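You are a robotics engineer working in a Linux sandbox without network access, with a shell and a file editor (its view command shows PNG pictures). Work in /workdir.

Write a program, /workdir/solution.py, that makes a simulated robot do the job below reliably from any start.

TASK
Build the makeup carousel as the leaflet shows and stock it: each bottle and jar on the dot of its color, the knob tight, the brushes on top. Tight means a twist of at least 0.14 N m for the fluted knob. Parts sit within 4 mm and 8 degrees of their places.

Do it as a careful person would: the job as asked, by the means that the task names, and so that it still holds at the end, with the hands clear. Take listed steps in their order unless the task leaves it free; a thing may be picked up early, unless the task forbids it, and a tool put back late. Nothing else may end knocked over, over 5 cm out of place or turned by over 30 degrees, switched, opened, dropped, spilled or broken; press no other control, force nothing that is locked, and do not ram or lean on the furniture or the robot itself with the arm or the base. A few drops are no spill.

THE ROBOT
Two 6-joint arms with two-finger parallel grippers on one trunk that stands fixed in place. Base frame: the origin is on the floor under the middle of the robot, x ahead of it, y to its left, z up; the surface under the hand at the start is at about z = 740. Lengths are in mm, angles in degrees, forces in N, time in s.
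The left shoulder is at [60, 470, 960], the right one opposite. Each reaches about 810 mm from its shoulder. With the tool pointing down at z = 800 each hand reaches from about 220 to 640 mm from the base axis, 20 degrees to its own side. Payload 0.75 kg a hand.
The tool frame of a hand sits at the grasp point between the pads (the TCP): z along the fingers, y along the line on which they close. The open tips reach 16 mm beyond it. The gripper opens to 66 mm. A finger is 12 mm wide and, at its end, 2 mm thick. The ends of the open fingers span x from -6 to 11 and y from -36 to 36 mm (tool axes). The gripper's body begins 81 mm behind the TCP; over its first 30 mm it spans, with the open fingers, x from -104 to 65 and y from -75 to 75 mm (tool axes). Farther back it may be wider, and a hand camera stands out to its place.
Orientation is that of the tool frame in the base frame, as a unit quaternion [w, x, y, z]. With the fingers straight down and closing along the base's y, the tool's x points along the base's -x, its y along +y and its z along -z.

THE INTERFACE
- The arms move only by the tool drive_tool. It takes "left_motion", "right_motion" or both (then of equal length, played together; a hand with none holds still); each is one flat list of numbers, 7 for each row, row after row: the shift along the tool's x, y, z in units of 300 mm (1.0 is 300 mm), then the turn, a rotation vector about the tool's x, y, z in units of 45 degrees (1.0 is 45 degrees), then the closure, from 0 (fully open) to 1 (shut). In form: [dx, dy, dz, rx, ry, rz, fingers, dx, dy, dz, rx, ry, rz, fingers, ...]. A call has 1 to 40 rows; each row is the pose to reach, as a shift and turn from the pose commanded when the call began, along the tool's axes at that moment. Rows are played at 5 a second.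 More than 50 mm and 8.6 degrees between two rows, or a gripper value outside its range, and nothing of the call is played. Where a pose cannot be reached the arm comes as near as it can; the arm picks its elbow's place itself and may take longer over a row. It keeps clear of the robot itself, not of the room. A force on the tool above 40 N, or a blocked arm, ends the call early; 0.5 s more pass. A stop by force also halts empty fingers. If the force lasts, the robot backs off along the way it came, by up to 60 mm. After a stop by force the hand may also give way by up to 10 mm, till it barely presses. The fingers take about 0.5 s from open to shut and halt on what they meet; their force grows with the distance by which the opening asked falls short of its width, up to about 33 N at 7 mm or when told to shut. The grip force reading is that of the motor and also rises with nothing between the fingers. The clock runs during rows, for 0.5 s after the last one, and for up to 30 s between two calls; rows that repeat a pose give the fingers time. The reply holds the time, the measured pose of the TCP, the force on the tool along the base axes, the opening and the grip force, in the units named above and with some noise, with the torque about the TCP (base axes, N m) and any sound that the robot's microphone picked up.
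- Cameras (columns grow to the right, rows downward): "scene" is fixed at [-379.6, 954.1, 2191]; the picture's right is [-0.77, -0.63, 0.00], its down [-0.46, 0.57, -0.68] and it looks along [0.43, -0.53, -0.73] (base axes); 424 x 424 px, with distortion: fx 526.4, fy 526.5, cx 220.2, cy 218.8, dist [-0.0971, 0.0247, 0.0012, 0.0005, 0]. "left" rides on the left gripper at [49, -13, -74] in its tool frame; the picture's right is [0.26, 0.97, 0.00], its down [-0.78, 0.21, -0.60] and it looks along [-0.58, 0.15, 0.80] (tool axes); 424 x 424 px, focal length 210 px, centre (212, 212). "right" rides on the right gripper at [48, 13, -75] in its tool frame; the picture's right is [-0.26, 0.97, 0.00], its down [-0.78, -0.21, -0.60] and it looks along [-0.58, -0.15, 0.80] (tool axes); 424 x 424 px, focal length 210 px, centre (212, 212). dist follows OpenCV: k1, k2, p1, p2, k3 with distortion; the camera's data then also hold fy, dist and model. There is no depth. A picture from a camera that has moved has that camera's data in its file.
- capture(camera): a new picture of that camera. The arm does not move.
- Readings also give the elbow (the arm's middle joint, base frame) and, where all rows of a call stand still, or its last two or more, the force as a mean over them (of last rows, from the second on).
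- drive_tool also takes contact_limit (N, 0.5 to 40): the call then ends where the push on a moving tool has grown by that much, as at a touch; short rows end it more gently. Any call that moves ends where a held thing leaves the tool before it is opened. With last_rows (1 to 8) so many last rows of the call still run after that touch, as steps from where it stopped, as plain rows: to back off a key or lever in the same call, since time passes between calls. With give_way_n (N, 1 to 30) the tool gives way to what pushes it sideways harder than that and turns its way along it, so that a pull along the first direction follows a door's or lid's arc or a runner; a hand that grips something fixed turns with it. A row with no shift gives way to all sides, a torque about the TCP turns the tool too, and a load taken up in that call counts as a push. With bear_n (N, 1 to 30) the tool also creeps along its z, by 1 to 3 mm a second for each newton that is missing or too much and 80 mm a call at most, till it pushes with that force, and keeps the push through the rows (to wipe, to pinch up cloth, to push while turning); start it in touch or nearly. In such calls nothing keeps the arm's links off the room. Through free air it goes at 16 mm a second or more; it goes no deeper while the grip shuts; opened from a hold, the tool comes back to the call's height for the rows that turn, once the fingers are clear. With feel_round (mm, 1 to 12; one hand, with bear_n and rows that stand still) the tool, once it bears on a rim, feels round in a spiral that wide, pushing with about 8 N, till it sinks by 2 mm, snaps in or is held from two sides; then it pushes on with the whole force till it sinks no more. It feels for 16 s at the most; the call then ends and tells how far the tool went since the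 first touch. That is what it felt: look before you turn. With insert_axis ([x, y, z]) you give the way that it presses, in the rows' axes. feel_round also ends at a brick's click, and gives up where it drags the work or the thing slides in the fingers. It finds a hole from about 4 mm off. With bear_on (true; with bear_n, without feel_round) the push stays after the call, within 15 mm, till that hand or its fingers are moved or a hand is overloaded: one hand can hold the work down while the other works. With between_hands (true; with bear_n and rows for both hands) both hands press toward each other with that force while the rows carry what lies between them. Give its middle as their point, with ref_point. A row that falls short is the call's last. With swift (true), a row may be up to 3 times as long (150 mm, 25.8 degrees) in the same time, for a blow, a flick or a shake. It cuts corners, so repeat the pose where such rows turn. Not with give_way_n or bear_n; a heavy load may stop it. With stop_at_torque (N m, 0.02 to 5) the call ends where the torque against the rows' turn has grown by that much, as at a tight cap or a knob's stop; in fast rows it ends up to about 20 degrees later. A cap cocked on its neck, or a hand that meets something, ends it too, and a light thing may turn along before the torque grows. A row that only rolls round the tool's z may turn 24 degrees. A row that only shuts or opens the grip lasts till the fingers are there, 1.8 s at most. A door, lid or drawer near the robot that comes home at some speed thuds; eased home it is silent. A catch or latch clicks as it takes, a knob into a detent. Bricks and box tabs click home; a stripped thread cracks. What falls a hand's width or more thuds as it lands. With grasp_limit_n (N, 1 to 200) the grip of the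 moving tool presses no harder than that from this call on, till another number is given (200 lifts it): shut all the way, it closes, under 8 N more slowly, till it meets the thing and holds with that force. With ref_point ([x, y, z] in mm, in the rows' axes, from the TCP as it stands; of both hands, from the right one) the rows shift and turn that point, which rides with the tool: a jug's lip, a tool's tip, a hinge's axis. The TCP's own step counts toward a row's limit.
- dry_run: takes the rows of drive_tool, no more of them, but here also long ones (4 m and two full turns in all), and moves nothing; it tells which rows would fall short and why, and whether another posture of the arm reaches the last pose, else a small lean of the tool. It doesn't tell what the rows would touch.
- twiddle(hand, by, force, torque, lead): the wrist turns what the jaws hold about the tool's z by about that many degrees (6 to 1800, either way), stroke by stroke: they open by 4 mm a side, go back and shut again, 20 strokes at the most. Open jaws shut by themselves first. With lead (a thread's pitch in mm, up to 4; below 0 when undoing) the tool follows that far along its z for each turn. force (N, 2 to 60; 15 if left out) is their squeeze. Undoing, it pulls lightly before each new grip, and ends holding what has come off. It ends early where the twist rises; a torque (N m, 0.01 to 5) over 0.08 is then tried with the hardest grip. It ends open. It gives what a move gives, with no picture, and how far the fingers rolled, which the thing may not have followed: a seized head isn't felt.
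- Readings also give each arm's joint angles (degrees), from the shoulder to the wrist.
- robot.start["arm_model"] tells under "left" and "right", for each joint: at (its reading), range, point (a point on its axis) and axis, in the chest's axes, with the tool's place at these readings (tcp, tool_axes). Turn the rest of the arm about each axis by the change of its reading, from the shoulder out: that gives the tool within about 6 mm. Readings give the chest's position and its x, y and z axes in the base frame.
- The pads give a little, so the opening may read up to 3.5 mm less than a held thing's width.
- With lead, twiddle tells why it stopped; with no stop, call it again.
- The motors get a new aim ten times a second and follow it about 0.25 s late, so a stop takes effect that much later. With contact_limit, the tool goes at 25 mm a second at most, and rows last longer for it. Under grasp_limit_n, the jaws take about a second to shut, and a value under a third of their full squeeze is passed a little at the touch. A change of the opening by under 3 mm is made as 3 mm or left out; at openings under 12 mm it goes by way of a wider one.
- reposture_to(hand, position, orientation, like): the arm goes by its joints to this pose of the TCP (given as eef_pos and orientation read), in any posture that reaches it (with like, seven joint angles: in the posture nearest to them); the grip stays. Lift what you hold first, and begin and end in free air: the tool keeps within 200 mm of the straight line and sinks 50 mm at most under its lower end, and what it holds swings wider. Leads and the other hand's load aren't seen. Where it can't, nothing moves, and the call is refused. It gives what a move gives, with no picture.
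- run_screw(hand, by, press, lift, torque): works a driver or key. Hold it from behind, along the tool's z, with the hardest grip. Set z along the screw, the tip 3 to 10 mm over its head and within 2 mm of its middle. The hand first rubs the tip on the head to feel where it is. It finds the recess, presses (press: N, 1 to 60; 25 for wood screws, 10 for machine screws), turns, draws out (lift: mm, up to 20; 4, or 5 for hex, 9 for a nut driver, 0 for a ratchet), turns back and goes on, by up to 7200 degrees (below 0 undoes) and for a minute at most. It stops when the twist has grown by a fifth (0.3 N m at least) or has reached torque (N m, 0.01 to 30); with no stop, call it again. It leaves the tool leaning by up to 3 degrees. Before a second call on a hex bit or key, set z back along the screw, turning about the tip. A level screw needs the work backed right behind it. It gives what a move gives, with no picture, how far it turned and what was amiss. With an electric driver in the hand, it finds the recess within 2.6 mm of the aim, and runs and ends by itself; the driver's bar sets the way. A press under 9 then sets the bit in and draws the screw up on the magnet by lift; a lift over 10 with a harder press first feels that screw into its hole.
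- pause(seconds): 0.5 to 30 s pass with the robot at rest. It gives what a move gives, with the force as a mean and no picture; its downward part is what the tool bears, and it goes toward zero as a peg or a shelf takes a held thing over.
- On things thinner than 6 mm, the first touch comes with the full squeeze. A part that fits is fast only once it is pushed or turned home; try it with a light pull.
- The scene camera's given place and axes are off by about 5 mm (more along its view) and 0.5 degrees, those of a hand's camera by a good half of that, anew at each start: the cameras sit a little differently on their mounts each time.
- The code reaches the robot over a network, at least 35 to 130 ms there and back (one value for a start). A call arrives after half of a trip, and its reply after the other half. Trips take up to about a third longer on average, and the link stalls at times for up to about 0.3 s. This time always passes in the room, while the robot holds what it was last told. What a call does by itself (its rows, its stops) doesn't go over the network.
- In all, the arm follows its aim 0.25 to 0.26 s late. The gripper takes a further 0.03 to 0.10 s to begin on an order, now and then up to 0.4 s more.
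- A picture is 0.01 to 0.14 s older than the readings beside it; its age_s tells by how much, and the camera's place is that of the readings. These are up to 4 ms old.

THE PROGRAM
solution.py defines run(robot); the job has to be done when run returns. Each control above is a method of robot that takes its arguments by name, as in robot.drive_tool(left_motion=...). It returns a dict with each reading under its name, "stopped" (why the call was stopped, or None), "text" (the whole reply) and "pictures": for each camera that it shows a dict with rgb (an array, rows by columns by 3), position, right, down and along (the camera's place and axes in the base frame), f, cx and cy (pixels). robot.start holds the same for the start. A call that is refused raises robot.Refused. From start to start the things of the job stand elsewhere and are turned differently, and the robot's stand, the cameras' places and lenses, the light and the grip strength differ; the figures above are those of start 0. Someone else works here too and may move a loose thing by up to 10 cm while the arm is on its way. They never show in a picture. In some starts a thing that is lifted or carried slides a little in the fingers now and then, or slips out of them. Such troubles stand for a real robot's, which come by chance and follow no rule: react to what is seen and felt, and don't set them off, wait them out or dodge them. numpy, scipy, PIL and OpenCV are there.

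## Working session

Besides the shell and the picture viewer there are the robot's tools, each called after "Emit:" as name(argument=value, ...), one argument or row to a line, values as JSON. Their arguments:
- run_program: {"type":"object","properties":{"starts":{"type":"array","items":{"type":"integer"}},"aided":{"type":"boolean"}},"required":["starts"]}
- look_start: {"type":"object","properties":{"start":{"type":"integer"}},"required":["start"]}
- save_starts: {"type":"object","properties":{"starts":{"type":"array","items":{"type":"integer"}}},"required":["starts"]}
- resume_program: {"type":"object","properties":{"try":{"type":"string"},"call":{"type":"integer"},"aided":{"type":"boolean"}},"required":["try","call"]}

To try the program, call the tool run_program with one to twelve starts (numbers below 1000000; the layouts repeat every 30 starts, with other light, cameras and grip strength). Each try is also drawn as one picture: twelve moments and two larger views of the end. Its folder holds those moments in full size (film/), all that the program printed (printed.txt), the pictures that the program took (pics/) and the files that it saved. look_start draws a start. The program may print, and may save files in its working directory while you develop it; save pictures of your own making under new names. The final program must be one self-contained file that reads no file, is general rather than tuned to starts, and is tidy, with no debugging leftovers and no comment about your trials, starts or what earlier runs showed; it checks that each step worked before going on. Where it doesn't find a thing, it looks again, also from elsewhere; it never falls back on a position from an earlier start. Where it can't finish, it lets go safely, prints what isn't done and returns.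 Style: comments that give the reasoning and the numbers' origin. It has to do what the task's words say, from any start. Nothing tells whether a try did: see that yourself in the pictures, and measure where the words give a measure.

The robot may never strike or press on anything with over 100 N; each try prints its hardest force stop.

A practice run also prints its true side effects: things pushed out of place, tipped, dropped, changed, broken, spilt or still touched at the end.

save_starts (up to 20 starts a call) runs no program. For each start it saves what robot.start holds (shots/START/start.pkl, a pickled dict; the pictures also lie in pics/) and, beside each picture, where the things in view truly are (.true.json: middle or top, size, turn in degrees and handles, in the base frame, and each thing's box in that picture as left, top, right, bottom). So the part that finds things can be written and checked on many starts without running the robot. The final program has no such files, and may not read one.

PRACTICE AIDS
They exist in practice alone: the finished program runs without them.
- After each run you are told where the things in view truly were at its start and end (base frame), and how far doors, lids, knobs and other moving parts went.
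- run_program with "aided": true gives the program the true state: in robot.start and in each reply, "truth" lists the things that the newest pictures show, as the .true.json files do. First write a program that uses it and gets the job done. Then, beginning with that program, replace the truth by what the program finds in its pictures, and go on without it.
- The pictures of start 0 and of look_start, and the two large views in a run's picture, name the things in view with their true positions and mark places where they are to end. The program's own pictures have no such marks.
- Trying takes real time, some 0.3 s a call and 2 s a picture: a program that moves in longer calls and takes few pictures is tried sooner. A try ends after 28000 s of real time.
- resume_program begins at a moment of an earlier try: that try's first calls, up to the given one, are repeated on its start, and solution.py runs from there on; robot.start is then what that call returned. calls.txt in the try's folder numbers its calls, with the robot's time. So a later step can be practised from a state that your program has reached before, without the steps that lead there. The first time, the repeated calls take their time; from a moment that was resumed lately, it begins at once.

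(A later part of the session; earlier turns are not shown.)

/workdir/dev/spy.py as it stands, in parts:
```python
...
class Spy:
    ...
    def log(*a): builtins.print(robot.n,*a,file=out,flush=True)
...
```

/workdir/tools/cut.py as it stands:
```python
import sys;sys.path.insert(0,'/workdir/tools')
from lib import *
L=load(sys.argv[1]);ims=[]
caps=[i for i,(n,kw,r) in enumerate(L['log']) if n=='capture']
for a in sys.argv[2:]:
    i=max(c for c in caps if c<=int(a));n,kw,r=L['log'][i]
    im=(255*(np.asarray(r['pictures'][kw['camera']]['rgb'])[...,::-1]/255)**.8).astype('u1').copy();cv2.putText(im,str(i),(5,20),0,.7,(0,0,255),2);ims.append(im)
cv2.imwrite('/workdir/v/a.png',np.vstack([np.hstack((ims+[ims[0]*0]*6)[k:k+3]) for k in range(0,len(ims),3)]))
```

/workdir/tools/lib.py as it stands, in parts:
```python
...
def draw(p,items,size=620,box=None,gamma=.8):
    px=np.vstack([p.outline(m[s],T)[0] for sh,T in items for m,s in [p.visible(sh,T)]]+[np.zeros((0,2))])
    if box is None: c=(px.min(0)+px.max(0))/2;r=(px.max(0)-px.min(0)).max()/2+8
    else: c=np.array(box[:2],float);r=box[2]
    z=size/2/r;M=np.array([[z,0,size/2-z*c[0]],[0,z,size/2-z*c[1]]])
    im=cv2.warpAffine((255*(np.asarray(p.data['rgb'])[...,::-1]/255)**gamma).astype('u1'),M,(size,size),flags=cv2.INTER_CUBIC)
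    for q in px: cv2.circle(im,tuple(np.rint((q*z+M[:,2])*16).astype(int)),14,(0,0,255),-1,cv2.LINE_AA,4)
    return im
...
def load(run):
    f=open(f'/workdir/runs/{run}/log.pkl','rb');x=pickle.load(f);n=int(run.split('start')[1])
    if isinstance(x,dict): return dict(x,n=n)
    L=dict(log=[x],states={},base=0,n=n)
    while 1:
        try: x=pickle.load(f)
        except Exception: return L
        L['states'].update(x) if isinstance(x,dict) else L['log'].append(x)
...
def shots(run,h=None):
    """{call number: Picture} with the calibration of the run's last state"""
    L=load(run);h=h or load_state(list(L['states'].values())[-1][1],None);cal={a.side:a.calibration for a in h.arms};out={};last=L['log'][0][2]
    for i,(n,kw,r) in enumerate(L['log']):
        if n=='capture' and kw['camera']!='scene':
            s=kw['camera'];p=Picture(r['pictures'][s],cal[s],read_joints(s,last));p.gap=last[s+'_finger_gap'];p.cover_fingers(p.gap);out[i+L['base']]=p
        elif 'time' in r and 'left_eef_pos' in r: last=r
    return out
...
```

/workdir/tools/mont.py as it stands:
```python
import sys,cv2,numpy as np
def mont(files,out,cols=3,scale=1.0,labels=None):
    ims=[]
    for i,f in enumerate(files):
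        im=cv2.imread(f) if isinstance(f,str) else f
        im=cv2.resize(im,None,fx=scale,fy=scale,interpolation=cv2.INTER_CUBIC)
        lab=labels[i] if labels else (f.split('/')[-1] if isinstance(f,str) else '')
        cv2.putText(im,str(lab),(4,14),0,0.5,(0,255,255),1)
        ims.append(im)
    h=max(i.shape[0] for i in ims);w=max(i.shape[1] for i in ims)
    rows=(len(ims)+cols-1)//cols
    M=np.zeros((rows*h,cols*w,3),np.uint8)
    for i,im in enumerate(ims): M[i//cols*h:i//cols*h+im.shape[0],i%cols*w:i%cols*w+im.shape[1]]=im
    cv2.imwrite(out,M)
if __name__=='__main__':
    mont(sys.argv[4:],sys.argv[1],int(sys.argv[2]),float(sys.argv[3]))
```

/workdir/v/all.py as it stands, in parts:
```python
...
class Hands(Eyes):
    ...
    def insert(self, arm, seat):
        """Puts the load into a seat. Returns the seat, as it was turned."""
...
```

Emit:
run_program(
  starts=[34,9,15,3,17,22,27,20],
  aided=true,
)

```text
start 34: the program ran to its end; ended at 1641 s after 982 calls; force stops 0; side effects: none; picture: runs/034_start34/film.png
truly, at the start (base frame, mm): carousel foot middle [497.0, -5.0, 766.0], turned -97.0 degrees; glide ring middle [313.0, -165.0, 746.0], turned 72.0 degrees; big turntable middle [513.0, 223.0, 759.0], turned 96.0 degrees; nail lacquer middle [420.0, -165.0, 777.0], turned -10.0 degrees; nail lacquer middle [413.0, -414.0, 777.0], turned -49.0 degrees; balm jar middle [323.0, 79.0, 760.0], turned 25.0 degrees; balm jar middle [310.0, -345.0, 760.0], turned -120.0 degrees; foundation bottle middle [289.0, -481.0, 781.0], turned -112.0 degrees; foundation bottle middle [533.0, -132.0, 781.0], turned -96.0 degrees; perfume bottle middle [444.0, -296.0, 779.0], turned -148.0 degrees; grooved column middle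 [322.0, 181.0, 801.0], turned -135.0 degrees; divider middle [628.0, -381.0, 794.0], turned 16.0 degrees; divider middle [635.0, -408.0, 794.0], turned -164.0 degrees; divider middle [643.0, -435.0, 794.0], turned 16.0 degrees; divider middle [650.0, -462.0, 794.0], turned -164.0 degrees; top deck middle [659.0, -220.0, 750.0], turned -66.0 degrees
truly, at the end (base frame, mm): big turntable middle [342.0, -33.0, 785.0], turned 155.0 degrees; nail lacquer middle [340.0, 48.0, 808.0], turned -60.0 degrees; nail lacquer middle [292.0, 30.0, 808.0], turned -108.0 degrees; balm jar middle [262.0, -36.0, 791.0], turned -45.0 degrees; perfume bottle middle [416.0, -5.0, 810.0], turned 156.0 degrees; divider middle [287.0, -7.0, 821.0], turned 156.0 degrees; divider middle [368.0, 21.0, 821.0], turned 66.0 degrees; top deck middle [342.0, -33.0, 883.0], turned 63.0 degrees; kabuki brush middle [296.0, -48.0, 914.0], turned -90.0 degrees; kabuki brush middle [358.0, -78.0, 914.0], turned 119.0 degrees; kabuki brush middle [327.0, 14.0, 914.0], turned 172.0 degrees; kabuki brush middle [388.0, -17.0, 914.0], turned 154.0 degrees; fluted knob middle [342.0, -33.0, 897.0], turned -157.0 degrees
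80 Try 1 with the knob: the knob is not where it was.
982 The carousel is built and stocked.

start 9: the program ran to its end; ended at 1863 s after 1068 calls; force stops 0; side effects: none; picture: runs/034_start9/film.png
truly, at the start (base frame, mm): carousel foot middle [425.0, 112.0, 766.0], turned -109.0 degrees; glide ring middle [313.0, -64.0, 746.0], turned 25.0 degrees; big turntable middle [473.0, 438.0, 759.0], turned 86.0 degrees; nail lacquer middle [370.0, -200.0, 777.0], turned 45.0 degrees; nail lacquer middle [266.0, -310.0, 777.0], turned 173.0 degrees; balm jar middle [425.0, -51.0, 760.0], turned -34.0 degrees; balm jar middle [514.0, -346.0, 760.0], turned 147.0 degrees; foundation bottle middle [398.0, -415.0, 781.0], turned -126.0 degrees; foundation bottle middle [575.0, 186.0, 781.0], turned -1.0 degrees; perfume bottle middle [253.0, -222.0, 779.0], turned 151.0 degrees; grooved column middle [304.0, 268.0, 801.0], turned -59.0 degrees; divider middle [491.0, -203.0, 794.0], turned 0.0 degrees; divider middle [491.0, -231.0, 794.0], turned -180.0 degrees; divider middle [491.0, -259.0, 794.0], turned 0.0 degrees; divider middle [491.0, -287.0, 794.0], turned -180.0 degrees; top deck middle [636.0, -34.0, 750.0], turned -4.0 degrees
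truly, at the end (base frame, mm): big turntable middle [340.0, -31.0, 785.0], turned -12.0 degrees; nail lacquer middle [361.0, -109.0, 808.0], turned 39.0 degrees; balm jar middle [391.0, 33.0, 791.0], turned 137.0 degrees; foundation bottle middle [319.0, 48.0, 812.0], turned -10.0 degrees; foundation bottle middle [277.0, 19.0, 812.0], turned -101.0 degrees; perfume bottle middle [277.0, -74.0, 810.0], turned 168.0 degrees; divider middle [281.0, -19.0, 821.0], turned 169.0 degrees; divider middle [353.0, 29.0, 821.0], turned 78.0 degrees; divider middle [327.0, -92.0, 821.0], turned -101.0 degrees; top deck middle [340.0, -31.0, 883.0], turned 78.0 degrees; kabuki brush middle [367.0, -73.0, 914.0], turned 19.0 degrees; kabuki brush middle [315.0, 10.0, 914.0], turned -7.0 degrees; kabuki brush middle [381.0, -5.0, 914.0], turned 53.0 degrees; kabuki brush middle [300.0, -57.0, 914.0], turned -111.0 degrees; fluted knob middle [340.0, -31.0, 897.0], turned 158.0 degrees; divider holder middle [491.0, -245.0, 750.0], turned 0.0 degrees
617 Try 1 with the divider: the divider sticks.
694 Try 1 with the knob: the knob is not where it was.
1068 The carousel is built and stocked.

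start 15: the program ran to its end; ended at 2263 s after 1437 calls; force stops 0; side effects: none; picture: runs/034_start15/film.png
truly, at the start (base frame, mm): carousel foot middle [498.0, 78.0, 766.0], turned -93.0 degrees; glide ring middle [565.0, -169.0, 746.0], turned 25.0 degrees; big turntable middle [448.0, 323.0, 759.0], turned -72.0 degrees; nail lacquer middle [290.0, -178.0, 777.0], turned -43.0 degrees; nail lacquer middle [415.0, -428.0, 777.0], turned -47.0 degrees; balm jar middle [415.0, -494.0, 760.0], turned -20.0 degrees; balm jar middle [331.0, -331.0, 760.0], turned 26.0 degrees; foundation bottle middle [328.0, -402.0, 781.0], turned 44.0 degrees; foundation bottle middle [395.0, -350.0, 781.0], turned 36.0 degrees; perfume bottle middle [316.0, 90.0, 779.0], turned 156.0 degrees; grooved column middle [275.0, 164.0, 801.0], turned -67.0 degrees; divider middle [608.0, -299.0, 794.0], turned -18.0 degrees; divider middle [600.0, -325.0, 794.0], turned 162.0 degrees; divider middle [591.0, -352.0, 794.0], turned -18.0 degrees; divider middle [583.0, -379.0, 794.0], turned 162.0 degrees; top deck middle [431.0, -159.0, 750.0], turned 96.0 degrees
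truly, at the end (base frame, mm): big turntable middle [315.0, 10.0, 785.0], turned -109.0 degrees; nail lacquer middle [235.0, -1.0, 808.0], turned -143.0 degrees; nail lacquer middle [257.0, -47.0, 808.0], turned -103.0 degrees; balm jar middle [326.0, -71.0, 791.0], turned 91.0 degrees; balm jar middle [372.0, -48.0, 791.0], turned -114.0 degrees; foundation bottle middle [372.0, 66.0, 812.0], turned 160.0 degrees; perfume bottle middle [280.0, 79.0, 810.0], turned 71.0 degrees; divider middle [335.0, 67.0, 821.0], turned 71.0 degrees; divider middle [258.0, 29.0, 821.0], turned 161.0 degrees; divider middle [294.0, -49.0, 821.0], turned -109.0 degrees; top deck middle [315.0, 10.0, 883.0], turned -111.0 degrees; kabuki brush middle [335.0, -34.0, 914.0], turned 128.0 degrees; kabuki brush middle [271.0, -10.0, 914.0], turned -37.0 degrees; kabuki brush middle [359.0, 30.0, 914.0], turned 46.0 degrees; kabuki brush middle [295.0, 55.0, 914.0], turned 75.0 degrees; fluted knob middle [315.0, 9.0, 897.0], turned -161.0 degrees
161 Try 1 with the turntable: the turntable slipped out of the fingers.
618 Try 1 with the divider: the divider sticks.
840 Try 1 with the divider: the divider sticks.
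926 Try 2 with the divider: the divider does not go into its place.
1011 Try 3 with the divider: the divider sticks.
1437 The carousel is built and stocked.

start 3: the program ran to its end; ended at 1658 s after 995 calls; force stops 0; side effects: none; picture: runs/034_start3/film.png
truly, at the start (base frame, mm): carousel foot middle [396.0, 32.0, 766.0], turned -87.0 degrees; glide ring middle [212.0, -146.0, 746.0], turned -68.0 degrees; big turntable middle [439.0, 253.0, 759.0], turned -1.0 degrees; nail lacquer middle [423.0, -485.0, 777.0], turned 162.0 degrees; nail lacquer middle [385.0, -288.0, 777.0], turned -174.0 degrees; balm jar middle [352.0, -118.0, 760.0], turned 167.0 degrees; balm jar middle [247.0, -40.0, 760.0], turned 152.0 degrees; foundation bottle middle [428.0, -92.0, 781.0], turned 103.0 degrees; foundation bottle middle [388.0, -197.0, 781.0], turned -57.0 degrees; perfume bottle middle [516.0, -491.0, 779.0], turned 14.0 degrees; grooved column middle [209.0, 247.0, 801.0], turned -108.0 degrees; divider middle [582.0, -317.0, 794.0], turned -32.0 degrees; divider middle [567.0, -340.0, 794.0], turned 148.0 degrees; divider middle [552.0, -364.0, 794.0], turned -32.0 degrees; divider middle [537.0, -388.0, 794.0], turned 148.0 degrees; top deck middle [565.0, -159.0, 750.0], turned 67.0 degrees
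truly, at the end (base frame, mm): big turntable middle [345.0, -29.0, 785.0], turned -108.0 degrees; nail lacquer middle [266.0, -41.0, 808.0], turned 118.0 degrees; nail lacquer middle [289.0, -86.0, 808.0], turned 93.0 degrees; balm jar middle [357.0, -109.0, 791.0], turned -88.0 degrees; balm jar middle [403.0, -87.0, 791.0], turned -167.0 degrees; perfume bottle middle [309.0, 40.0, 810.0], turned 72.0 degrees; divider middle [364.0, 29.0, 821.0], turned 72.0 degrees; divider middle [288.0, -10.0, 821.0], turned 163.0 degrees; divider middle [405.0, -48.0, 821.0], turned -18.0 degrees; divider middle [326.0, -87.0, 821.0], turned -108.0 degrees; top deck middle [345.0, -29.0, 883.0], turned 161.0 degrees; kabuki brush middle [302.0, -50.0, 914.0], turned 71.0 degrees; kabuki brush middle [389.0, -6.0, 914.0], turned 111.0 degrees; kabuki brush middle [324.0, 15.0, 914.0], turned -143.0 degrees; kabuki brush middle [367.0, -72.0, 914.0], turned 60.0 degrees; fluted knob middle [345.0, -29.0, 897.0], turned -165.0 degrees
995 The carousel is built and stocked.

start 17: the program ran to its end; ended at 2749 s after 1438 calls; force stops 0; side effects: none; picture: runs/034_start17/film.png
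truly, at the start (base frame, mm): carousel foot middle [396.0, 140.0, 766.0], turned -90.0 degrees; glide ring middle [218.0, 62.0, 746.0], turned -37.0 degrees; big turntable middle [404.0, 535.0, 759.0], turned -92.0 degrees; nail lacquer middle [290.0, -18.0, 777.0], turned -6.0 degrees; nail lacquer middle [463.0, -379.0, 777.0], turned -112.0 degrees; balm jar middle [226.0, -202.0, 760.0], turned 91.0 degrees; balm jar middle [203.0, -333.0, 760.0], turned -45.0 degrees; foundation bottle middle [261.0, -106.0, 781.0], turned -138.0 degrees; foundation bottle middle [297.0, 254.0, 781.0], turned 155.0 degrees; perfume bottle middle [364.0, -366.0, 779.0], turned -112.0 degrees; grooved column middle [205.0, 214.0, 801.0], turned 87.0 degrees; divider middle [448.0, -201.0, 794.0], turned 4.0 degrees; divider middle [450.0, -229.0, 794.0], turned -176.0 degrees; divider middle [452.0, -257.0, 794.0], turned 4.0 degrees; divider middle [454.0, -285.0, 794.0], turned -176.0 degrees; top deck middle [483.0, -57.0, 750.0], turned 131.0 degrees
truly, at the end (base frame, mm): big turntable middle [328.0, -20.0, 785.0], turned -22.0 degrees; nail lacquer middle [334.0, -101.0, 808.0], turned -49.0 degrees; balm jar middle [388.0, 33.0, 791.0], turned 159.0 degrees; foundation bottle middle [274.0, 41.0, 812.0], turned 159.0 degrees; foundation bottle middle [321.0, 61.0, 812.0], turned 68.0 degrees; perfume bottle middle [257.0, -52.0, 810.0], turned -22.0 degrees; divider middle [270.0, 3.0, 821.0], turned 158.0 degrees; divider middle [350.0, 35.0, 821.0], turned 69.0 degrees; divider middle [304.0, -78.0, 821.0], turned -112.0 degrees; top deck middle [327.0, -20.0, 883.0], turned -115.0 degrees; kabuki brush middle [294.0, -21.0, 904.0], turned 128.0 degrees;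 kabuki brush middle [344.0, -66.0, 914.0], turned -176.0 degrees; kabuki brush middle [311.0, 26.0, 914.0], turned -93.0 degrees; kabuki brush middle [373.0, -4.0, 914.0], turned -150.0 degrees; fluted knob middle [328.0, -20.0, 897.0], turned -117.0 degrees; divider holder middle [451.0, -243.0, 750.0], turned 4.0 degrees
1213 Try 3 with the brush: the brush is not to be found.
1269 Try 4 with the brush: the brush is not to be found.
1325 Try 5 with the brush: the brush is not to be found.
1381 Try 6 with the brush: the brush is not to be found.
1437 Try 7 with the brush: the brush is not to be found.
1438 Giving up: the brush would not go into its place.
1438 Not done: the brush is not in its place

start 22: the program ran to its end; ended at 1693 s after 998 calls; force stops 0; side effects: none; picture: runs/034_start22/film.png
truly, at the start (base frame, mm): carousel foot middle [532.0, 119.0, 766.0], turned 31.0 degrees; glide ring middle [324.0, -85.0, 746.0], turned 32.0 degrees; big turntable middle [509.0, 450.0, 759.0], turned 6.0 degrees; nail lacquer middle [560.0, -59.0, 777.0], turned -50.0 degrees; nail lacquer middle [436.0, -73.0, 777.0], turned -97.0 degrees; balm jar middle [383.0, 106.0, 760.0], turned -140.0 degrees; balm jar middle [315.0, -367.0, 760.0], turned -2.0 degrees; foundation bottle middle [492.0, -122.0, 781.0], turned -57.0 degrees; foundation bottle middle [329.0, -210.0, 781.0], turned -87.0 degrees; perfume bottle middle [454.0, -317.0, 779.0], turned -91.0 degrees; grooved column middle [336.0, 190.0, 801.0], turned -72.0 degrees; divider middle [559.0, -281.0, 794.0], turned 19.0 degrees; divider middle [568.0, -308.0, 794.0], turned -161.0 degrees; divider middle [577.0, -334.0, 794.0], turned 19.0 degrees; divider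 middle [586.0, -360.0, 794.0], turned -161.0 degrees; top deck middle [679.0, -107.0, 750.0], turned 179.0 degrees
truly, at the end (base frame, mm): big turntable middle [348.0, -25.0, 785.0], turned -114.0 degrees; nail lacquer middle [268.0, -30.0, 808.0], turned -124.0 degrees; nail lacquer middle [286.0, -77.0, 808.0], turned 165.0 degrees; foundation bottle middle [430.0, -20.0, 812.0], turned -24.0 degrees; foundation bottle middle [412.0, 27.0, 812.0], turned -114.0 degrees; perfume bottle middle [319.0, 47.0, 810.0], turned -114.0 degrees; divider middle [405.0, -50.0, 821.0], turned -23.0 degrees; divider middle [373.0, 31.0, 821.0], turned 67.0 degrees; divider middle [293.0, 0.0, 821.0], turned 157.0 degrees; top deck middle [348.0, -25.0, 883.0], turned 156.0 degrees; kabuki brush middle [331.0, 20.0, 914.0], turned -167.0 degrees; kabuki brush middle [393.0, -7.0, 914.0], turned 143.0 degrees; kabuki brush middle [365.0, -70.0, 914.0], turned 56.0 degrees; kabuki brush middle [302.0, -42.0, 914.0], turned -10.0 degrees; fluted knob middle [348.0, -25.0, 897.0], turned -120.0 degrees
160 Try 1 with the glide ring: the glide ring is not where it was.
998 The carousel is built and stocked.

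start 27: the program ran to its end; ended at 1938 s after 1110 calls; force stops 0; side effects: none; picture: runs/034_start27/film.png
truly, at the start (base frame, mm): carousel foot middle [501.0, 115.0, 766.0], turned -176.0 degrees; glide ring middle [296.0, -70.0, 746.0], turned -72.0 degrees; big turntable middle [457.0, 419.0, 759.0], turned 69.0 degrees; nail lacquer middle [243.0, -187.0, 777.0], turned -167.0 degrees; nail lacquer middle [493.0, -444.0, 777.0], turned 109.0 degrees; balm jar middle [391.0, -18.0, 760.0], turned -68.0 degrees; balm jar middle [297.0, -368.0, 760.0], turned -67.0 degrees; foundation bottle middle [415.0, -324.0, 781.0], turned 152.0 degrees; foundation bottle middle [383.0, -157.0, 781.0], turned 57.0 degrees; perfume bottle middle [343.0, 66.0, 779.0], turned 13.0 degrees; grooved column middle [243.0, 230.0, 801.0], turned -76.0 degrees; divider middle [565.0, -261.0, 794.0], turned -15.0 degrees; divider middle [557.0, -288.0, 794.0], turned 165.0 degrees; divider middle [550.0, -315.0, 794.0], turned -15.0 degrees; divider middle [542.0, -342.0, 794.0], turned 165.0 degrees; top deck middle [585.0, -90.0, 750.0], turned 106.0 degrees
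truly, at the end (base frame, mm): big turntable middle [320.0, -10.0, 785.0], turned -12.0 degrees; nail lacquer middle [341.0, -89.0, 808.0], turned -146.0 degrees; nail lacquer middle [384.0, -61.0, 808.0], turned 98.0 degrees; balm jar middle [371.0, 54.0, 791.0], turned -110.0 degrees; foundation bottle middle [300.0, 69.0, 812.0], turned 78.0 degrees; foundation bottle middle [257.0, 41.0, 812.0], turned 79.0 degrees; perfume bottle middle [256.0, -54.0, 810.0], turned 169.0 degrees; divider middle [332.0, 49.0, 821.0], turned 79.0 degrees; divider middle [261.0, 3.0, 821.0], turned 168.0 degrees; divider middle [307.0, -71.0, 821.0], turned -101.0 degrees; top deck middle [321.0, -10.0, 883.0], turned 75.0 degrees; kabuki brush middle [297.0, 32.0, 914.0], turned 6.0 degrees; kabuki brush middle [345.0, -52.0, 914.0], turned 17.0 degrees; kabuki brush middle [279.0, -34.0, 914.0], turned -52.0 degrees; kabuki brush middle [363.0, 14.0, 914.0], turned 125.0 degrees; fluted knob middle [320.0, -10.0, 897.0], turned 175.0 degrees
603 Try 1 with the divider: the right hand has come down on something.
972 Try 1 with the brush: the brush sticks.
1110 The carousel is built and stocked.

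start 20: the program ran to its end; ended at 1578 s after 969 calls; force stops 0; side effects: none; picture: runs/034_start20/film.png
truly, at the start (base frame, mm): carousel foot middle [499.0, 155.0, 766.0], turned -99.0 degrees; glide ring middle [308.0, 22.0, 746.0], turned 122.0 degrees; big turntable middle [512.0, 414.0, 759.0], turned -66.0 degrees; nail lacquer middle [471.0, -283.0, 777.0], turned 133.0 degrees; nail lacquer middle [417.0, -211.0, 777.0], turned -18.0 degrees; balm jar middle [657.0, 114.0, 760.0], turned 160.0 degrees; balm jar middle [338.0, -200.0, 760.0], turned 35.0 degrees; foundation bottle middle [317.0, -119.0, 781.0], turned 117.0 degrees; foundation bottle middle [403.0, -93.0, 781.0], turned -178.0 degrees; perfume bottle middle [379.0, -342.0, 779.0], turned 18.0 degrees; grooved column middle [323.0, 264.0, 801.0], turned -93.0 degrees; divider middle [565.0, -246.0, 794.0], turned 9.0 degrees; divider middle [570.0, -273.0, 794.0], turned -171.0 degrees; divider middle [574.0, -301.0, 794.0], turned 9.0 degrees; divider middle [579.0, -329.0, 794.0], turned -171.0 degrees; top deck middle [532.0, -77.0, 750.0], turned -60.0 degrees
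truly, at the end (base frame, mm): big turntable middle [329.0, -39.0, 785.0], turned -25.0 degrees; nail lacquer middle [332.0, -120.0, 808.0], turned 121.0 degrees; balm jar middle [410.0, -37.0, 791.0], turned 111.0 degrees; balm jar middle [393.0, 11.0, 791.0], turned -40.0 degrees; foundation bottle middle [327.0, 42.0, 812.0], turned 65.0 degrees; foundation bottle middle [279.0, 24.0, 812.0], turned -114.0 degrees; perfume bottle middle [256.0, -67.0, 810.0], turned -26.0 degrees; divider middle [356.0, 17.0, 821.0], turned 65.0 degrees; divider middle [303.0, -95.0, 821.0], turned -115.0 degrees; divider middle [273.0, -13.0, 821.0], turned 155.0 degrees; top deck middle [329.0, -39.0, 883.0], turned -30.0 degrees; kabuki brush middle [283.0, -52.0, 914.0], turned 140.0 degrees; kabuki brush middle [376.0, -27.0, 914.0], turned -23.0 degrees; kabuki brush middle [342.0, -87.0, 914.0], turned 16.0 degrees; kabuki brush middle [317.0, 7.0, 914.0], turned -31.0 degrees; fluted knob middle [329.0, -39.0, 897.0], turned 11.0 degrees
969 The carousel is built and stocked.
```

```bash
cd /workdir; grep -E "SAY" runs/034_start17/log.txt | head; awk '/MARK tight1/{f=1} f' runs/034_start17/log.txt | grep -v "^[0-9]* rocked" | cut -c1-125 | awk '/MARK brush/{n++} {a[NR]=$0} /SAY Try 2/{for(i=NR-48;i<=NR;i++)print a[i]; exit}'
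```

```text
54 SAY Try 1 with the deck: the deck is not where it was.
996 SAY The brush was put in its place, but cannot be made out there.
1098 SAY Try 1 with the brush: the brush has fallen onto the table.
1157 SAY Try 2 with the brush: the brush is not to be found.
1213 SAY Try 3 with the brush: the brush is not to be found.
1269 SAY Try 4 with the brush: the brush is not to be found.
1325 SAY Try 5 with the brush: the brush is not to be found.
1381 SAY Try 6 with the brush: the brush is not to be found.
1437 SAY Try 7 with the brush: the brush is not to be found.
1438 SAY Giving up: the brush would not go into its place.
1025 spot brush [ 1.62  0.63 -0.05 -0.03] 0.95 0.71
1027 spot brush [ 0.06  0.16 -0.11 -0.25] 0.88 0.73
1033 grip 33.1 [ 0.54  1.48  0.86 -0.07  0.47  0.01]
1037 held left [ 0.24 -0.51  0.22  0.16 -0.94 -0.2 ] 0.9 0.63
1037 spot deck [-0.14 -0.38  0.14  0.  ] 0.89 0.3
1043 held left [-0.13  0.01  0.27 -0.1  -0.34  0.15] 0.73 0.63
1043 lie [-3.9   1.17 13.72 -0.32  2.42 -0.19] 1.2 [7.6, -12.3, 3.2]
1045 held left [-0.16 -0.02  0.43 -0.04  0.15  0.04] 0.75 0.63
1045 spot deck [-0.06  0.16  0.14  0.12] 0.83 0.31
1050 held left [-0.17  0.03  0.49 -0.03  0.12  0.03] 0.81 0.63
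1050 lie [-0.57  0.87  6.23 -0.92  0.32 -0.26] 0.8 [9.5, -13.9, 2.1]
1051 lowered -2 [-2.1   0.52 -1.44  0.1   0.51  0.01] [1.9, -1.6, 6.6]
1053 held left [-0.19 -0.01  0.55  0.26  1.28 -0.38] 0.82 0.55
1053 lie [-0.22  0.41 -1.42 -1.18  0.21  0.37] 1.2 [-0.7, 0.7, 2.9]
1056 spot deck [-0.24  0.03  0.14  0.01] 0.82 0.31
1056 after [-0.36  0.17 -1.57 -0.04  0.14  0.01] 0.71 0.63
1056 MARK brush3 3788 242 252
1056 plan brush left 0.0 0
1060 spot brush [-0.64 -0.37 -0.01  0.  ] 0.88 0.49
1062 spot brush [ 0.16 -0.12 -0.1   0.01] 0.89 0.59
1066 grip 33.3 [ 0.08 -0.07 -0.4  -0.12 -0.05  0.57]
1070 held left [-0.06 -0.4   0.2   0.35 -0.42  0.01] 0.75 0.6
1070 spot deck [-0.14 -0.93  0.12 -0.21] 0.76 0.42
1076 held left [-0.14 -0.07  0.43  0.2  -0.38 -0.03] 0.66 0.56
1076 slid? [  3.92  -0.55  -5.3   -0.05 -21.05  -0.14] 0.79 0.25
1076 lie [ 0.45 -0.52  1.46 -0.82  0.2   0.32] 0.5 [1.5, -2.4, 3.1]
1078 held left [-0.12 -0.04  0.32  0.13  0.12  0.01] 0.69 0.53
1078 slid? [  2.88  -1.22  -3.83  -0.33 -16.72   0.12] 0.83 0.24
1078 lie [-0.21 -1.03 -0.03 -1.13  0.37  0.37] 0.6 [0.7, 0.1, 2.0]
1081 spot deck [-0.28  0.02  0.17 -0.42] 0.77 0.42
1081 after [-0.42 -0.24 -1.12  0.25 -0.14  0.01] 0.76 0.49
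1081 MARK brush4 3859 254 252
1082 spot deck [-0. -0.  0. -0.] 0.0 0.0
1082 after [-0. -0.  0.  0.  0. -0.] 0.0 0.0
1088 spot deck [-0.79  3.44  0.06 -1.26] 0.6 0.53
1088 after [-3.24  3.46 -0.46  3.52  5.31  0.38] 0.48 0.72
1091 spot deck [ 2.98  0.64  0.02 -0.05] 0.59 0.5
1091 after [ -5.81   4.3    8.97 -11.34   9.16  -0.99] 0.51 0.59
1093 spot deck [-2.24 -0.07  0.09  0.42] 0.59 0.46
1093 after [-4.47 -3.99 17.02 14.51 18.69  0.41] 0.48 0.79
1095 spot brush [-1.48  2.28  0.   -0.  ] 0.33 0.07
1098 spot brush [-0.  0.  0.  0.] 0.0 0.0
1098 spot brush [ -1.71   5.49 -19.26   0.07] 0.73 0.38
1098 SAY Try 1 with the brush: the brush has fallen onto the table.
1099 MARK trouble2 3900 261 252
1105 spot brush [ 0.19  0.03  2.1  -0.21] 0.54 0.66
1107 spot brush [-0.56  7.13 -6.43 -0.1 ] 0.41 0.79
1109 spot brush [ 0.19 -0.23  2.07 -0.16] 0.48 0.65
1157 SAY Try 2 with the brush: the brush is not to be found.
```

```bash
cd /workdir; awk '/MARK tight1/{f=1} /MARK brush1/{f=0} f' runs/034_start17/log.txt | cut -c1-125 | head -60; python3 - <<'E'
import sys;sys.path.insert(0,'/workdir/tools')
from lib import *
L=load('034_start17');print([i for i,(n,kw,r) in enumerate(L['log']) if n=='capture' and 900<i<1000])
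E
```

```text
877 MARK tight1 2904 104 252
877 plan brush left 0.7 12
881 spot brush [ 0.22 -0.41 -0.03 -0.  ] 1.0 0.37
883 spot brush [-0.16 -0.02 -0.1   0.  ] 0.95 0.41
888 grip 33.1 [-0.15  0.17 -0.27  0.31  0.07  0.08]
892 held left [-0.17 -0.49  0.38 -0.05  1.3  -0.13] 0.62 0.36
892 slid? [ 0.08 -0.38  0.82 -0.84  4.96 -1.5 ] 0.8 0.41
892 spot deck [ 0.35 -1.01  0.22  0.41] 0.87 0.4
897 held left [-0.12 -0.16 -0.04 -0.22 -0.16 -0.26] 0.7 0.41
897 slid? [  0.64  -0.48  -0.79   4.29   0.74 -29.48] 0.65 0.44
897 rocked [ 0.6   0.17  0.71 -0.93  0.81  0.11] 0.91 0.45
897 lie [-1.59 -0.01 12.3   0.74  1.04 -0.31] 1.2 [3.3, -9.3, 2.1]
899 held left [ 0.13 -0.09 -0.07  0.1   1.13  0.1 ] 0.69 0.43
899 slid? [  0.68  -0.25  -0.51   4.41   0.93 -29.48] 0.72 0.44
899 spot deck [ 0.36 -0.21  0.27  0.05] 0.91 0.42
903 held left [ 0.27  0.14 -0.22 -0.65  2.77 -0.7 ] 0.65 0.49
903 slid? [ 0.62  0.06 -0.88 -0.75  3.12 -0.64] 0.63 0.5
903 rocked [ 0.06  1.35  1.12 -1.76  0.88  0.1 ] 0.93 0.43
903 lie [-1.97 -1.88 13.31  1.94  4.68  0.3 ] 2.0 [-0.8, 1.7, 9.7]
905 held left [ 0.07 -0.14 -0.14  0.42  0.03  0.  ] 0.59 0.54
905 slid? [ 0.31  0.04 -0.47 -1.12  3.08 -0.51] 0.56 0.58
905 slid? [ -1.65   0.32   0.91   0.13 -11.46   0.14] 0.83 0.29
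905 spot deck [-0.28 -0.01  0.24  1.17] 0.89 0.41
910 held left [-0.09  0.13 -0.16 -0.48 -0.17 -0.19] 0.62 0.48
910 slid? [ 0.53 -0.26 -1.13  0.97  3.42  0.39] 0.57 0.57
910 rocked [ 0.32 -0.46  1.01 -1.03  0.87  0.06] 0.91 0.41
910 lie [-4.82  1.05 12.1   1.18  1.48 -0.35] 1.3 [1.8, -6.8, 12.4]
912 held left [ 0.3  -0.   -0.21 -0.66  1.56 -0.44] 0.63 0.55
912 slid? [  0.98   0.24  -0.69   1.55  -0.57 -42.55] 0.65 0.55
912 spot deck [ 0.01 -0.06  0.27 -0.44] 0.92 0.4
915 held left [-0.41 -0.51 -0.31  0.64  1.82  0.09] 0.55 0.56
915 slid? [ 0.28 -0.61 -2.14  0.76  1.87  0.09] 0.63 0.58
915 slid? [ -2.16   0.43  -1.26   0.21 -24.56   0.22] 0.86 0.27
915 rocked [ 0.78 -0.05  1.05 -0.72  1.53 -0.1 ] 0.9 0.4
915 lie [-8.74  3.56 10.06  1.5   3.11 -0.82] 1.7 [3.7, -12.8, 12.2]
917 held left [ 0.12  0.26 -0.24 -1.41  0.78  0.02] 0.6 0.58
917 slid? [ 0.71  0.15 -1.97 -1.43  0.62  0.02] 0.68 0.58
917 spot deck [ 0.08 -0.37  0.26 -2.08] 0.92 0.39
922 held left [ 0.21  0.09 -0.33 -0.45  1.    0.03] 0.58 0.53
922 slid? [ 0.95 -0.05 -2.05 -0.58  2.74  0.11] 0.62 0.52
922 slid? [ -2.32   0.71  -0.58   0.48 -27.9    0.16] 0.9 0.26
922 rocked [ 0.12  0.24  0.61 -0.19  0.34  0.53] 0.88 0.43
922 lie [-0.15 -0.26  3.44  1.06  1.01 -0.41] 0.4 [6.0, -14.2, 0.7]
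923 lowered -2 [ 1.64 -2.04 -3.14  0.   -0.08  0.51] [1.3, -1.8, 4.3]
925 held left [ 0.1   0.11 -0.24 -0.22  0.79 -0.  ] 0.56 0.49
925 slid? [ 0.52  0.03 -1.01 -0.45  4.75  0.14] 0.57 0.49
925 slid? [ -2.67   0.77  -0.51   0.38 -29.16   0.13] 0.86 0.27
925 rocked [ 0.33  0.47  0.57 -0.16  0.33  2.03] 0.94 0.44
925 lie [ 2.79 -1.13 -3.27  0.82  0.65 -1.55] 0.4 [-3.2, 6.3, 0.2]
928 spot deck [0.04 0.59 0.26 2.12] 0.81 0.52
928 after [ -1.6    2.98  15.28   5.55 -10.83   1.37] 0.5 0.39
932 spot deck [ 1.58 -0.55  0.22 -0.52] 0.76 0.63
932 after [-4.09  7.35  1.84 -1.41 12.03 -0.54] 0.54 0.69
935 spot deck [-0.58 -0.98  0.29  0.39] 0.84 0.64
935 after [ 5.17  4.72  3.76 10.11 14.4  -0.07] 0.59 0.41
937 spot deck [ 0.46  0.8   0.21 -0.23] 0.77 0.63
937 after [ 2.73  5.66 -6.76 -6.71  8.48  0.33] 0.59 0.42
943 spot brush [-0.03 -4.81 -0.    0.  ] 0.28 0.09
945 spot brush [ 0. -0.  0.  0.] 0.0 0.0
948 spot brush [11.64  4.59  0.    0.04] 0.22 0.18
[903, 905, 910, 912, 915, 917, 922, 925, 928, 932, 935, 937, 943, 945, 948, 952, 955, 957, 960, 962, 964, 966, 969, 971, 975, 978, 980, 983, 985, 987, 989, 992, 994, 999]
```

```bash
cd /workdir; cat > v/d7.py <<'E'
import sys;sys.path.insert(0,'/workdir/tools')
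from lib import *
P=shots('034_start17');ims=[]
for c,box in ((892,(230,150,130)),(903,(230,150,130)),(915,(230,150,130)),(925,(230,150,130)),(928,(212,170,170)),(932,(212,190,110))):
    ims.append(draw(P[c],[],420,box))
cv2.imwrite('v/a.png',np.vstack([np.hstack(ims[:3]),np.hstack(ims[3:])]))
E
python3 v/d7.py
```

```text
(no output)
```

View /workdir/v/a.png

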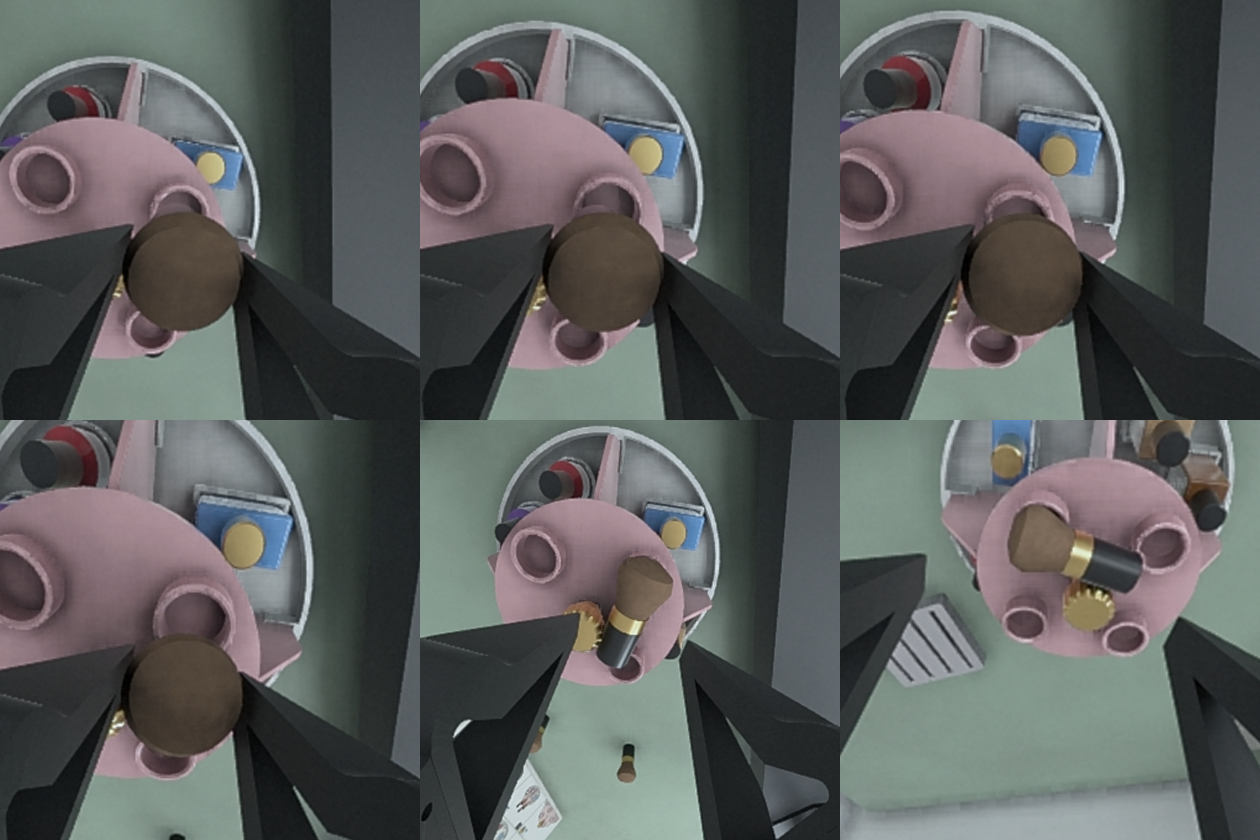

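```bash
cd /workdir; cat > tools/lg.sh <<'E'
#!/bin/bash
# run from to [exclude]
awk -v a=$2 -v b=$3 '$1>=a && $1<=b' /workdir/runs/$1/log.txt | grep -v -E "${4:-XXXX}" | sed -E 's/ +/ /g; s/\[ /[/g; s/([0-9]\.[0-9])[0-9]( |\])/\1\2/g; s/-0\. /0 /g; s/ 0\. / 0 /g' | cut -c1-110
E
chmod +x tools/lg.sh; tools/lg.sh 034_start9 575 618 "rocked|held right|spot rack"; echo; tools/lg.sh 034_start27 575 604 "rocked|spot rack"
```

```text
581 held left [0.6 0 -0.8 0 0 0 ] 0.8 0.49
581 lie [4.3 1.2 90.9 -0.4 -0.0 -0.5] 0.3 [0.8, 0.3, 2.6]
582 lowered 81 [2.6 0.7 81.3 0.2 -0.0 -0.2] [5.5, 7.3, -2.2]
583 lowered 71 [2.2 0.4 70.7 0.3 -0.1 -0.2] [2.5, 3.2, 3.1]
584 lowered 61 [2.4 0.1 60.7 0.1 -0.0 -0.2] [1.5, 1.3, 3.5]
585 lowered 51 [1.6 -0.5 49.4 0.0 0.0 -0.0] [-0.7, -1.2, 2.7]
586 lowered 39 [2.9 -0.6 38.2 0.0 -0.2 -0.3] [1.9, 2.3, 3.6]
587 lowered 28 [2.2 0.2 28.3 0.0 -0.0 -0.0] [0.3, 0.4, 2.8]
588 lowered 18 [1.5 0.2 18.0 0.1 0.0 -0.5] [0.2, -0.6, 2.6]
589 lowered 8 [2.1 2.2 10.7 0.5 -0.5 -0.0] [2.0, 4.8, 7.6]
590 lowered 1 [1.7 4.2 9.5 1.0 -0.5 0.2 ] [0.3, 2.1, 12.0]
593 held left [0.2 0 0.8 0 -0.7 0 ] 0.7 0.3
593 slid? [0.3 0 0.8 0 -0.7 0 ] 0.7 0.3
593 spot turntable [0.1 -0.0 -0.1 -0.3 ] 0.4 0.24
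594 lowered 2 [2.2 3.7 9.0 0.8 -0.4 0.5] [2.0, 2.4, 10.9]
597 held left [0.5 0 -0.8 0 -0.7 0 ] 0.8 0.32
597 spot turntable [-1.9 0.2 -0.0 0.4] 0.6 0.23
598 lowered 5 [3.8 2.7 10.3 0.5 -0.2 0.8] [0.2, 0.0, 7.2]
599 lowered 0 [4.8 4.4 8.6 0.8 -0.6 1.2] [3.2, 3.1, 11.8]
602 held left [0.4 0 0.0 0 -1.4 0 ] 0.7 0.32
602 spot turntable [0.5 -0.1 -0.0 0.5] 0.5 0.25
603 lowered 3 [2.9 2.4 10.5 0.7 -0.5 -1.1] [-3.8, -5.7, 6.3]
606 held left [0.9 0 -0.6 0 -1.3 0 ] 0.6 0.33
606 slid? [0.1 0 -0.5 0 -0.6 0 ] 0.7 0.33
606 spot turntable [0.3 0.3 -0.0 -0.3] 0.5 0.25
607 lowered 5 [2.3 5.6 12.6 0.9 -0.4 2.5] [-6.7, -8.0, 6.4]
610 held left [-0.4 0 0.3 0 -0.2 0 ] 0.6 0.34
610 slid? [-0.3 0 0.4 0 -0.3 0 ] 0.7 0.32
610 spot turntable [0.0 -0.0 0.0 1.1 ] 0.4 0.25
611 lowered 6 [1.5 1.4 12.6 0.8 -0.6 -2.0] [-3.1, -1.5, 9.8]
614 held left [-0.5 0 0.3 0 0.4 0 ] 0.7 0.33
614 spot turntable [0.1 -0.3 0 1.1] 0.5 0.25
617 held left [-0.2 0 -0.2 0 0.2 0 ] 0.8 0.33
617 lie [1.2 2.1 16.3 0.3 0.3 -0.4] 0.0 [1.5, 1.1, 1.8]
617 SAY Try 1 with the divider: the divider sticks.
618 MARK trouble1 1500 80 249

576 spot turntable [0.4 1.1 0.1 0.1] 0.8 0.29
576 after [0.9 -0.1 1.5 0.1 0.1 0.1] 0.9 0.27
576 MARK divider1 1154 61 249
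576 plan divider right 2.6 10
591 grip 2.9 [0.1 -0.2 -1.6 0.1 0.4 0.0]
594 spot turntable [-0.1 -1.4 0.0 -0.3] 0.6 0.3
597 post [-0.8 -0.0 0.1 0.0 0.0 0.2] 0.7 0.26
599 held left [-0.6 0 -2.9 0 -0.4 0 ] 0.8 0.5
599 held right [0. 0.4 0 0.2 0 -0.4] 0.9 0.28
599 spot turntable [0.2 -1.2 -0.1 0.4] 0.6 0.3
603 SAY Try 1 with the divider: the right hand has come down on something.
604 MARK trouble1 1209 63 249
```

```bash
cd /workdir; tools/lg.sh 034_start15 770 870 "rocked|held right|spot rack"
```

```text
772 held left [0.0 0 -0.5 0 0.0 0 ] 0.9 0.5
772 spot turntable [-0.3 0.2 0 -0.0] 0.8 0.08
776 held left [-0.2 0 0.3 0 0.5 0 ] 0.9 0.5
776 lie [5.6 -1.5 100.6 0.2 -0.4 -0.2] 0.0 [-0.6, -1.2, 9.5]
779 held left [0.1 0 -0.4 0 -0.0 0 ] 0.9 0.5
779 spot turntable [-0.2 0.2 0 -0.1] 0.8 0.07
784 held left [0.0 0 0.6 0 1.0 0 ] 0.9 0.5
784 lie [3.9 2.2 100.5 0.1 -0.1 0.0] 0.0 [-1.5, -2.6, 10.1]
787 held left [-0.5 0 -0.6 0 0.2 0 ] 0.9 0.5
787 spot turntable [-0.1 0.3 -0.0 -0.0] 0.8 0.07
791 held left [-0.0 0 0.3 0 1. 0 ] 0.9 0.5
791 lie [3.5 -2.2 100.9 -0.2 -0.3 0 ] 0.0 [0.6, 2.8, 11.0]
794 held left [-0.1 0 -0.1 0 0.1 0 ] 0.9 0.5
794 spot turntable [-0.2 0.1 -0.0 -0.1] 0.8 0.07
798 held left [0.3 0 0.1 0 -0.1 0 ] 0.9 0.49
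798 lie [3.8 0.1 92.1 -0.1 -0.2 -0.1] 0.0 [0.4, 1.3, 4.6]
799 lowered 82 [1.9 0.5 86.8 -0.0 -0.5 0.1] [1.4, 3.0, 4.6]
800 lowered 77 [1.9 0.5 80.6 -0.1 -0.3 0.1] [0.0, -0.1, 4.3]
801 lowered 71 [2.2 0.5 74.5 -0.0 -0.5 0.1] [1.3, 3.5, 4.2]
802 lowered 65 [2.3 0.3 69.3 -0.1 -0.5 0.1] [0.9, 2.1, 3.6]
803 lowered 59 [2.3 0.0 63.5 -0.1 -0.5 0 ] [-0.7, 0.5, 2.0]
804 lowered 54 [2.3 -0.1 57.4 -0.1 -0.5 -0.0] [0.0, 0.5, 2.2]
805 lowered 47 [2.5 -0.1 50.6 0.0 -0.5 -0.1] [0.9, 3.4, 3.5]
806 lowered 41 [2.5 -0.2 45.3 0.0 -0.6 -0.2] [2.2, 3.3, 4.5]
807 lowered 35 [2.3 -0.5 41.4 -0.1 -0.7 -0.2] [0.8, 3.4, 3.6]
810 held left [-0.7 0 0.6 0 -0.8 0 ] 0.8 0.43
810 spot turntable [0.9 0.4 0 0 ] 0.8 0.02
811 lowered 39 [3.9 -0.0 46.4 -0.2 -0.7 0.0] [-1.6, -2.6, 2.0]
814 held left [0.1 0 -0.1 0 -0.5 0 ] 0.8 0.43
814 spot turntable [0.9 0.3 0 0.1 ] 0.8 0.03
815 lowered 43 [3.5 1.3 49.8 -0.0 -0.8 1.3] [2.0, 4.5, 4.6]
818 held left [-0.2 0 -0.1 0 -0.2 0 ] 0.8 0.44
818 spot turntable [1.2 0.3 0 -0.5] 0.9 0.03
819 lowered 46 [3.4 -1.4 51.2 -0.3 -0.6 -0.8] [2.1, 4.6, 4.3]
820 lowered 41 [3.7 -1.3 46.8 -0.3 -0.7 -1.1] [1.7, 3.9, 4.2]
821 lowered 37 [3.6 -1.4 42.7 -0.2 -0.8 -1.2] [2.5, 5.4, 4.3]
822 lowered 33 [3.7 -1.4 38.1 -0.2 -0.8 -1.1] [2.3, 5.0, 4.4]
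823 lowered 28 [3.6 -1.2 34.1 -0.3 -0.9 -1. ] [1.8, 5.0, 4.5]
824 lowered 24 [3.6 -1.4 29.9 -0.1 -0.7 -1.2] [1.7, 3.1, 4.3]
825 lowered 20 [3.4 -1.2 25.1 -0.1 -0.6 -1.0] [1.0, 2.4, 4.6]
826 lowered 15 [3.6 -1.5 21.7 -0.3 -0.8 -1.0] [2.0, 5.0, 4.7]
829 held left [-0.0 0 0.7 0 -0.2 0 ] 0.8 0.38
829 spot turntable [0. 0 0. -0.] 0.0 0.0
830 lowered 19 [4.2 2.2 25.6 -0.0 -0.9 2.5] [-1.7, -3.0, 3.2]
833 held left [-0.0 0 -0.0 0 -1.2 0 ] 0.8 0.4
833 spot turntable [0. 0 0. 0.] 0.0 0.0
834 lowered 22 [4.2 -1.9 28.9 -0.2 -0.6 -2.2 ] [-2.3, -5.5, 1.4]
837 held left [0.4 0 -0.8 0 -2.0 0 ] 0.8 0.41
837 spot turntable [0.7 0.2 0 0 ] 0.6 0.02
840 held left [0.0 0 0.6 0 0.1 0 ] 0.8 0.41
840 lie [3.9 0.6 34.5 -0.0 -2.1 0.4] 0.0 [-2.0, -4.4, -0.1]
840 SAY Try 1 with the divider: the divider sticks.
841 MARK trouble3 2164 106 249
852 lie [4.4 3.3 17.2 -0.1 -0.8 0.3] 0.0 [-0.4, 0.7, 11.4]
856 lie [5.4 3.4 16.7 0.1 -0.8 -0.0] 0.0 [-8.5, -4.5, 8.0]
862 lie [5.7 1.7 16.7 -0.3 -1.0 0.5] 0.0 [-8.5, -5.5, 9.4]
867 lie [6.0 3.5 16.6 -0.4 -1.0 0.2 ] 0.0 [-8.3, -3.8, 9.6]
```

```bash
cd /workdir; tools/lg.sh 034_start15 735 771 "rocked|held right|spot rack" | head -20; python3 - <<'E'
import sys;sys.path.insert(0,'/workdir/tools')
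from lib import *
L=load('034_start15');print([(i,kw['camera'][0]) for i,(n,kw,r) in enumerate(L['log']) if n=='capture' and 735<i<780])
E
```

```text
736 held left [-0.1 0 0.6 0 0.8 0 ] 0.9 0.5
736 lie [2.5 -1.2 99.8 0.4 -0.9 0.5] 0.9 [0.7, 1.2, 10.6]
739 held left [-0.4 0 -0.4 0 0.0 0 ] 0.9 0.5
739 spot turntable [0.2 -0.4 -0.0 -0.1] 0.7 0.09
743 held left [0.2 0 0.5 0 0.9 0 ] 0.9 0.5
743 lie [2.4 1.4 100.0 -0.3 -0.4 0.1] 0.3 [-0.8, -3.2, 10.3]
746 held left [-0.1 0 -0.8 0 0.0 0 ] 0.9 0.5
746 spot turntable [-0.2 0.5 0 0.1] 0.7 0.09
751 held left [-0.3 0 0.8 0 1.5 0 ] 0.9 0.5
751 lie [-0.7 -1.1 100. 0.1 -2.0 0.0] 2.2 [0.8, 2.5, 10.9]
754 held left [-0.1 0 -0.5 0 -0.1 0 ] 0.9 0.5
754 spot turntable [0.4 -0.7 -0.0 0 ] 0.8 0.09
760 held left [0.3 0 0.5 0 1.1 0 ] 0.9 0.5
760 lie [5.4 1.4 100.0 0.1 -0.1 -0.0] 0.0 [1.7, 2.7, 11.4]
763 held left [-0.6 0 -0.5 0 0.0 0 ] 0.9 0.5
763 spot turntable [-0.2 -0.1 -0.0 -0.1] 0.8 0.08
769 held left [0.0 0 0.5 0 1.3 0 ] 0.8 0.5
769 lie [1.8 -0.2 100.4 -0.0 0.2 -0.1] 0.0 [0.1, -1.0, 11.4]
[(736, 'l'), (738, 'r'), (739, 'l'), (742, 'r'), (743, 'l'), (745, 'r'), (746, 'l'), (750, 'r'), (751, 'l'), (753, 'r'), (754, 'l'), (759, 'r'), (760, 'l'), (762, 'r'), (763, 'l'), (768, 'r'), (769, 'l'), (771, 'r'), (772, 'l'), (775, 'r'), (776, 'l'), (778, 'r'), (779, 'l')]
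```

```bash
cd /workdir; tools/lg.sh 034_start15 690 733 "rocked|spot rack" | head -24; python3 tools/cut.py 034_start15 738 739 743 759 760 840
```

```text
695 grip 2.8 [0.5 0.4 1.0 0.3 -0.3 0.2]
698 spot turntable [2.4 0.9 0.0 -0.1] 0.6 0.17
701 post [1.7 0.6 0.1 0.0 0.1 0 ] 0.7 0.26
703 held left [0.0 0 -3.6 0 0.1 0 ] 0.9 0.5
703 held right [0. 0.5 0 0.3 0 -0.2] 0.8 0.3
703 spot turntable [1.3 -0.5 -0.0 -0.1] 0.5 0.17
710 held left [-0.9 0 5.8 0 8.2 0 ] 0.9 0.5
710 held right [-0.0 -0.8 0 -0.0 0 -0.4] 0.9 0.32
710 lie [-2.7 0.9 101.3 -2.1 5.4 -0.5] 1.7 [5.3, 9.2, 16.7]
713 held left [0.4 0 0.6 0 0.3 0 ] 0.9 0.5
713 held right [0 -0.1 0 -0.1 0 0.4] 0.9 0.32
713 spot turntable [-1.2 0.7 -0.0 0.0] 0.5 0.13
719 held left [-0.5 0 1.2 0 1.8 0 ] 0.9 0.5
719 held right [0 -0.2 0 -0.3 0 0.3] 0.9 0.32
719 lie [-1.9 3.9 99.5 -0.9 -0.9 -0.2] 2.1 [0.5, 1.9, 11.7]
722 held left [-0.4 0 -0.5 0 0.5 0 ] 0.9 0.5
722 held right [0 -0.0 0 -0.0 0 0.0] 0.9 0.32
722 spot turntable [-0.0 0.1 0 0.0] 0.6 0.11
728 held left [-0.6 0 0.5 0 3.7 0 ] 0.9 0.5
728 held right [0 0.0 0 0.0 0 -0.4 ] 0.9 0.33
728 lie [1.0 -1.6 99.9 -0.5 2.3 0.6] 0.5 [4.4, 7.4, 12.5]
731 held left [0.1 0 -0.1 0 0.0 0 ] 0.9 0.5
731 held right [0 -0.1 0 -0.0 0 0.3] 0.9 0.33
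731 spot turntable [-0.0 0.2 -0.0 0.1] 0.7 0.1
```

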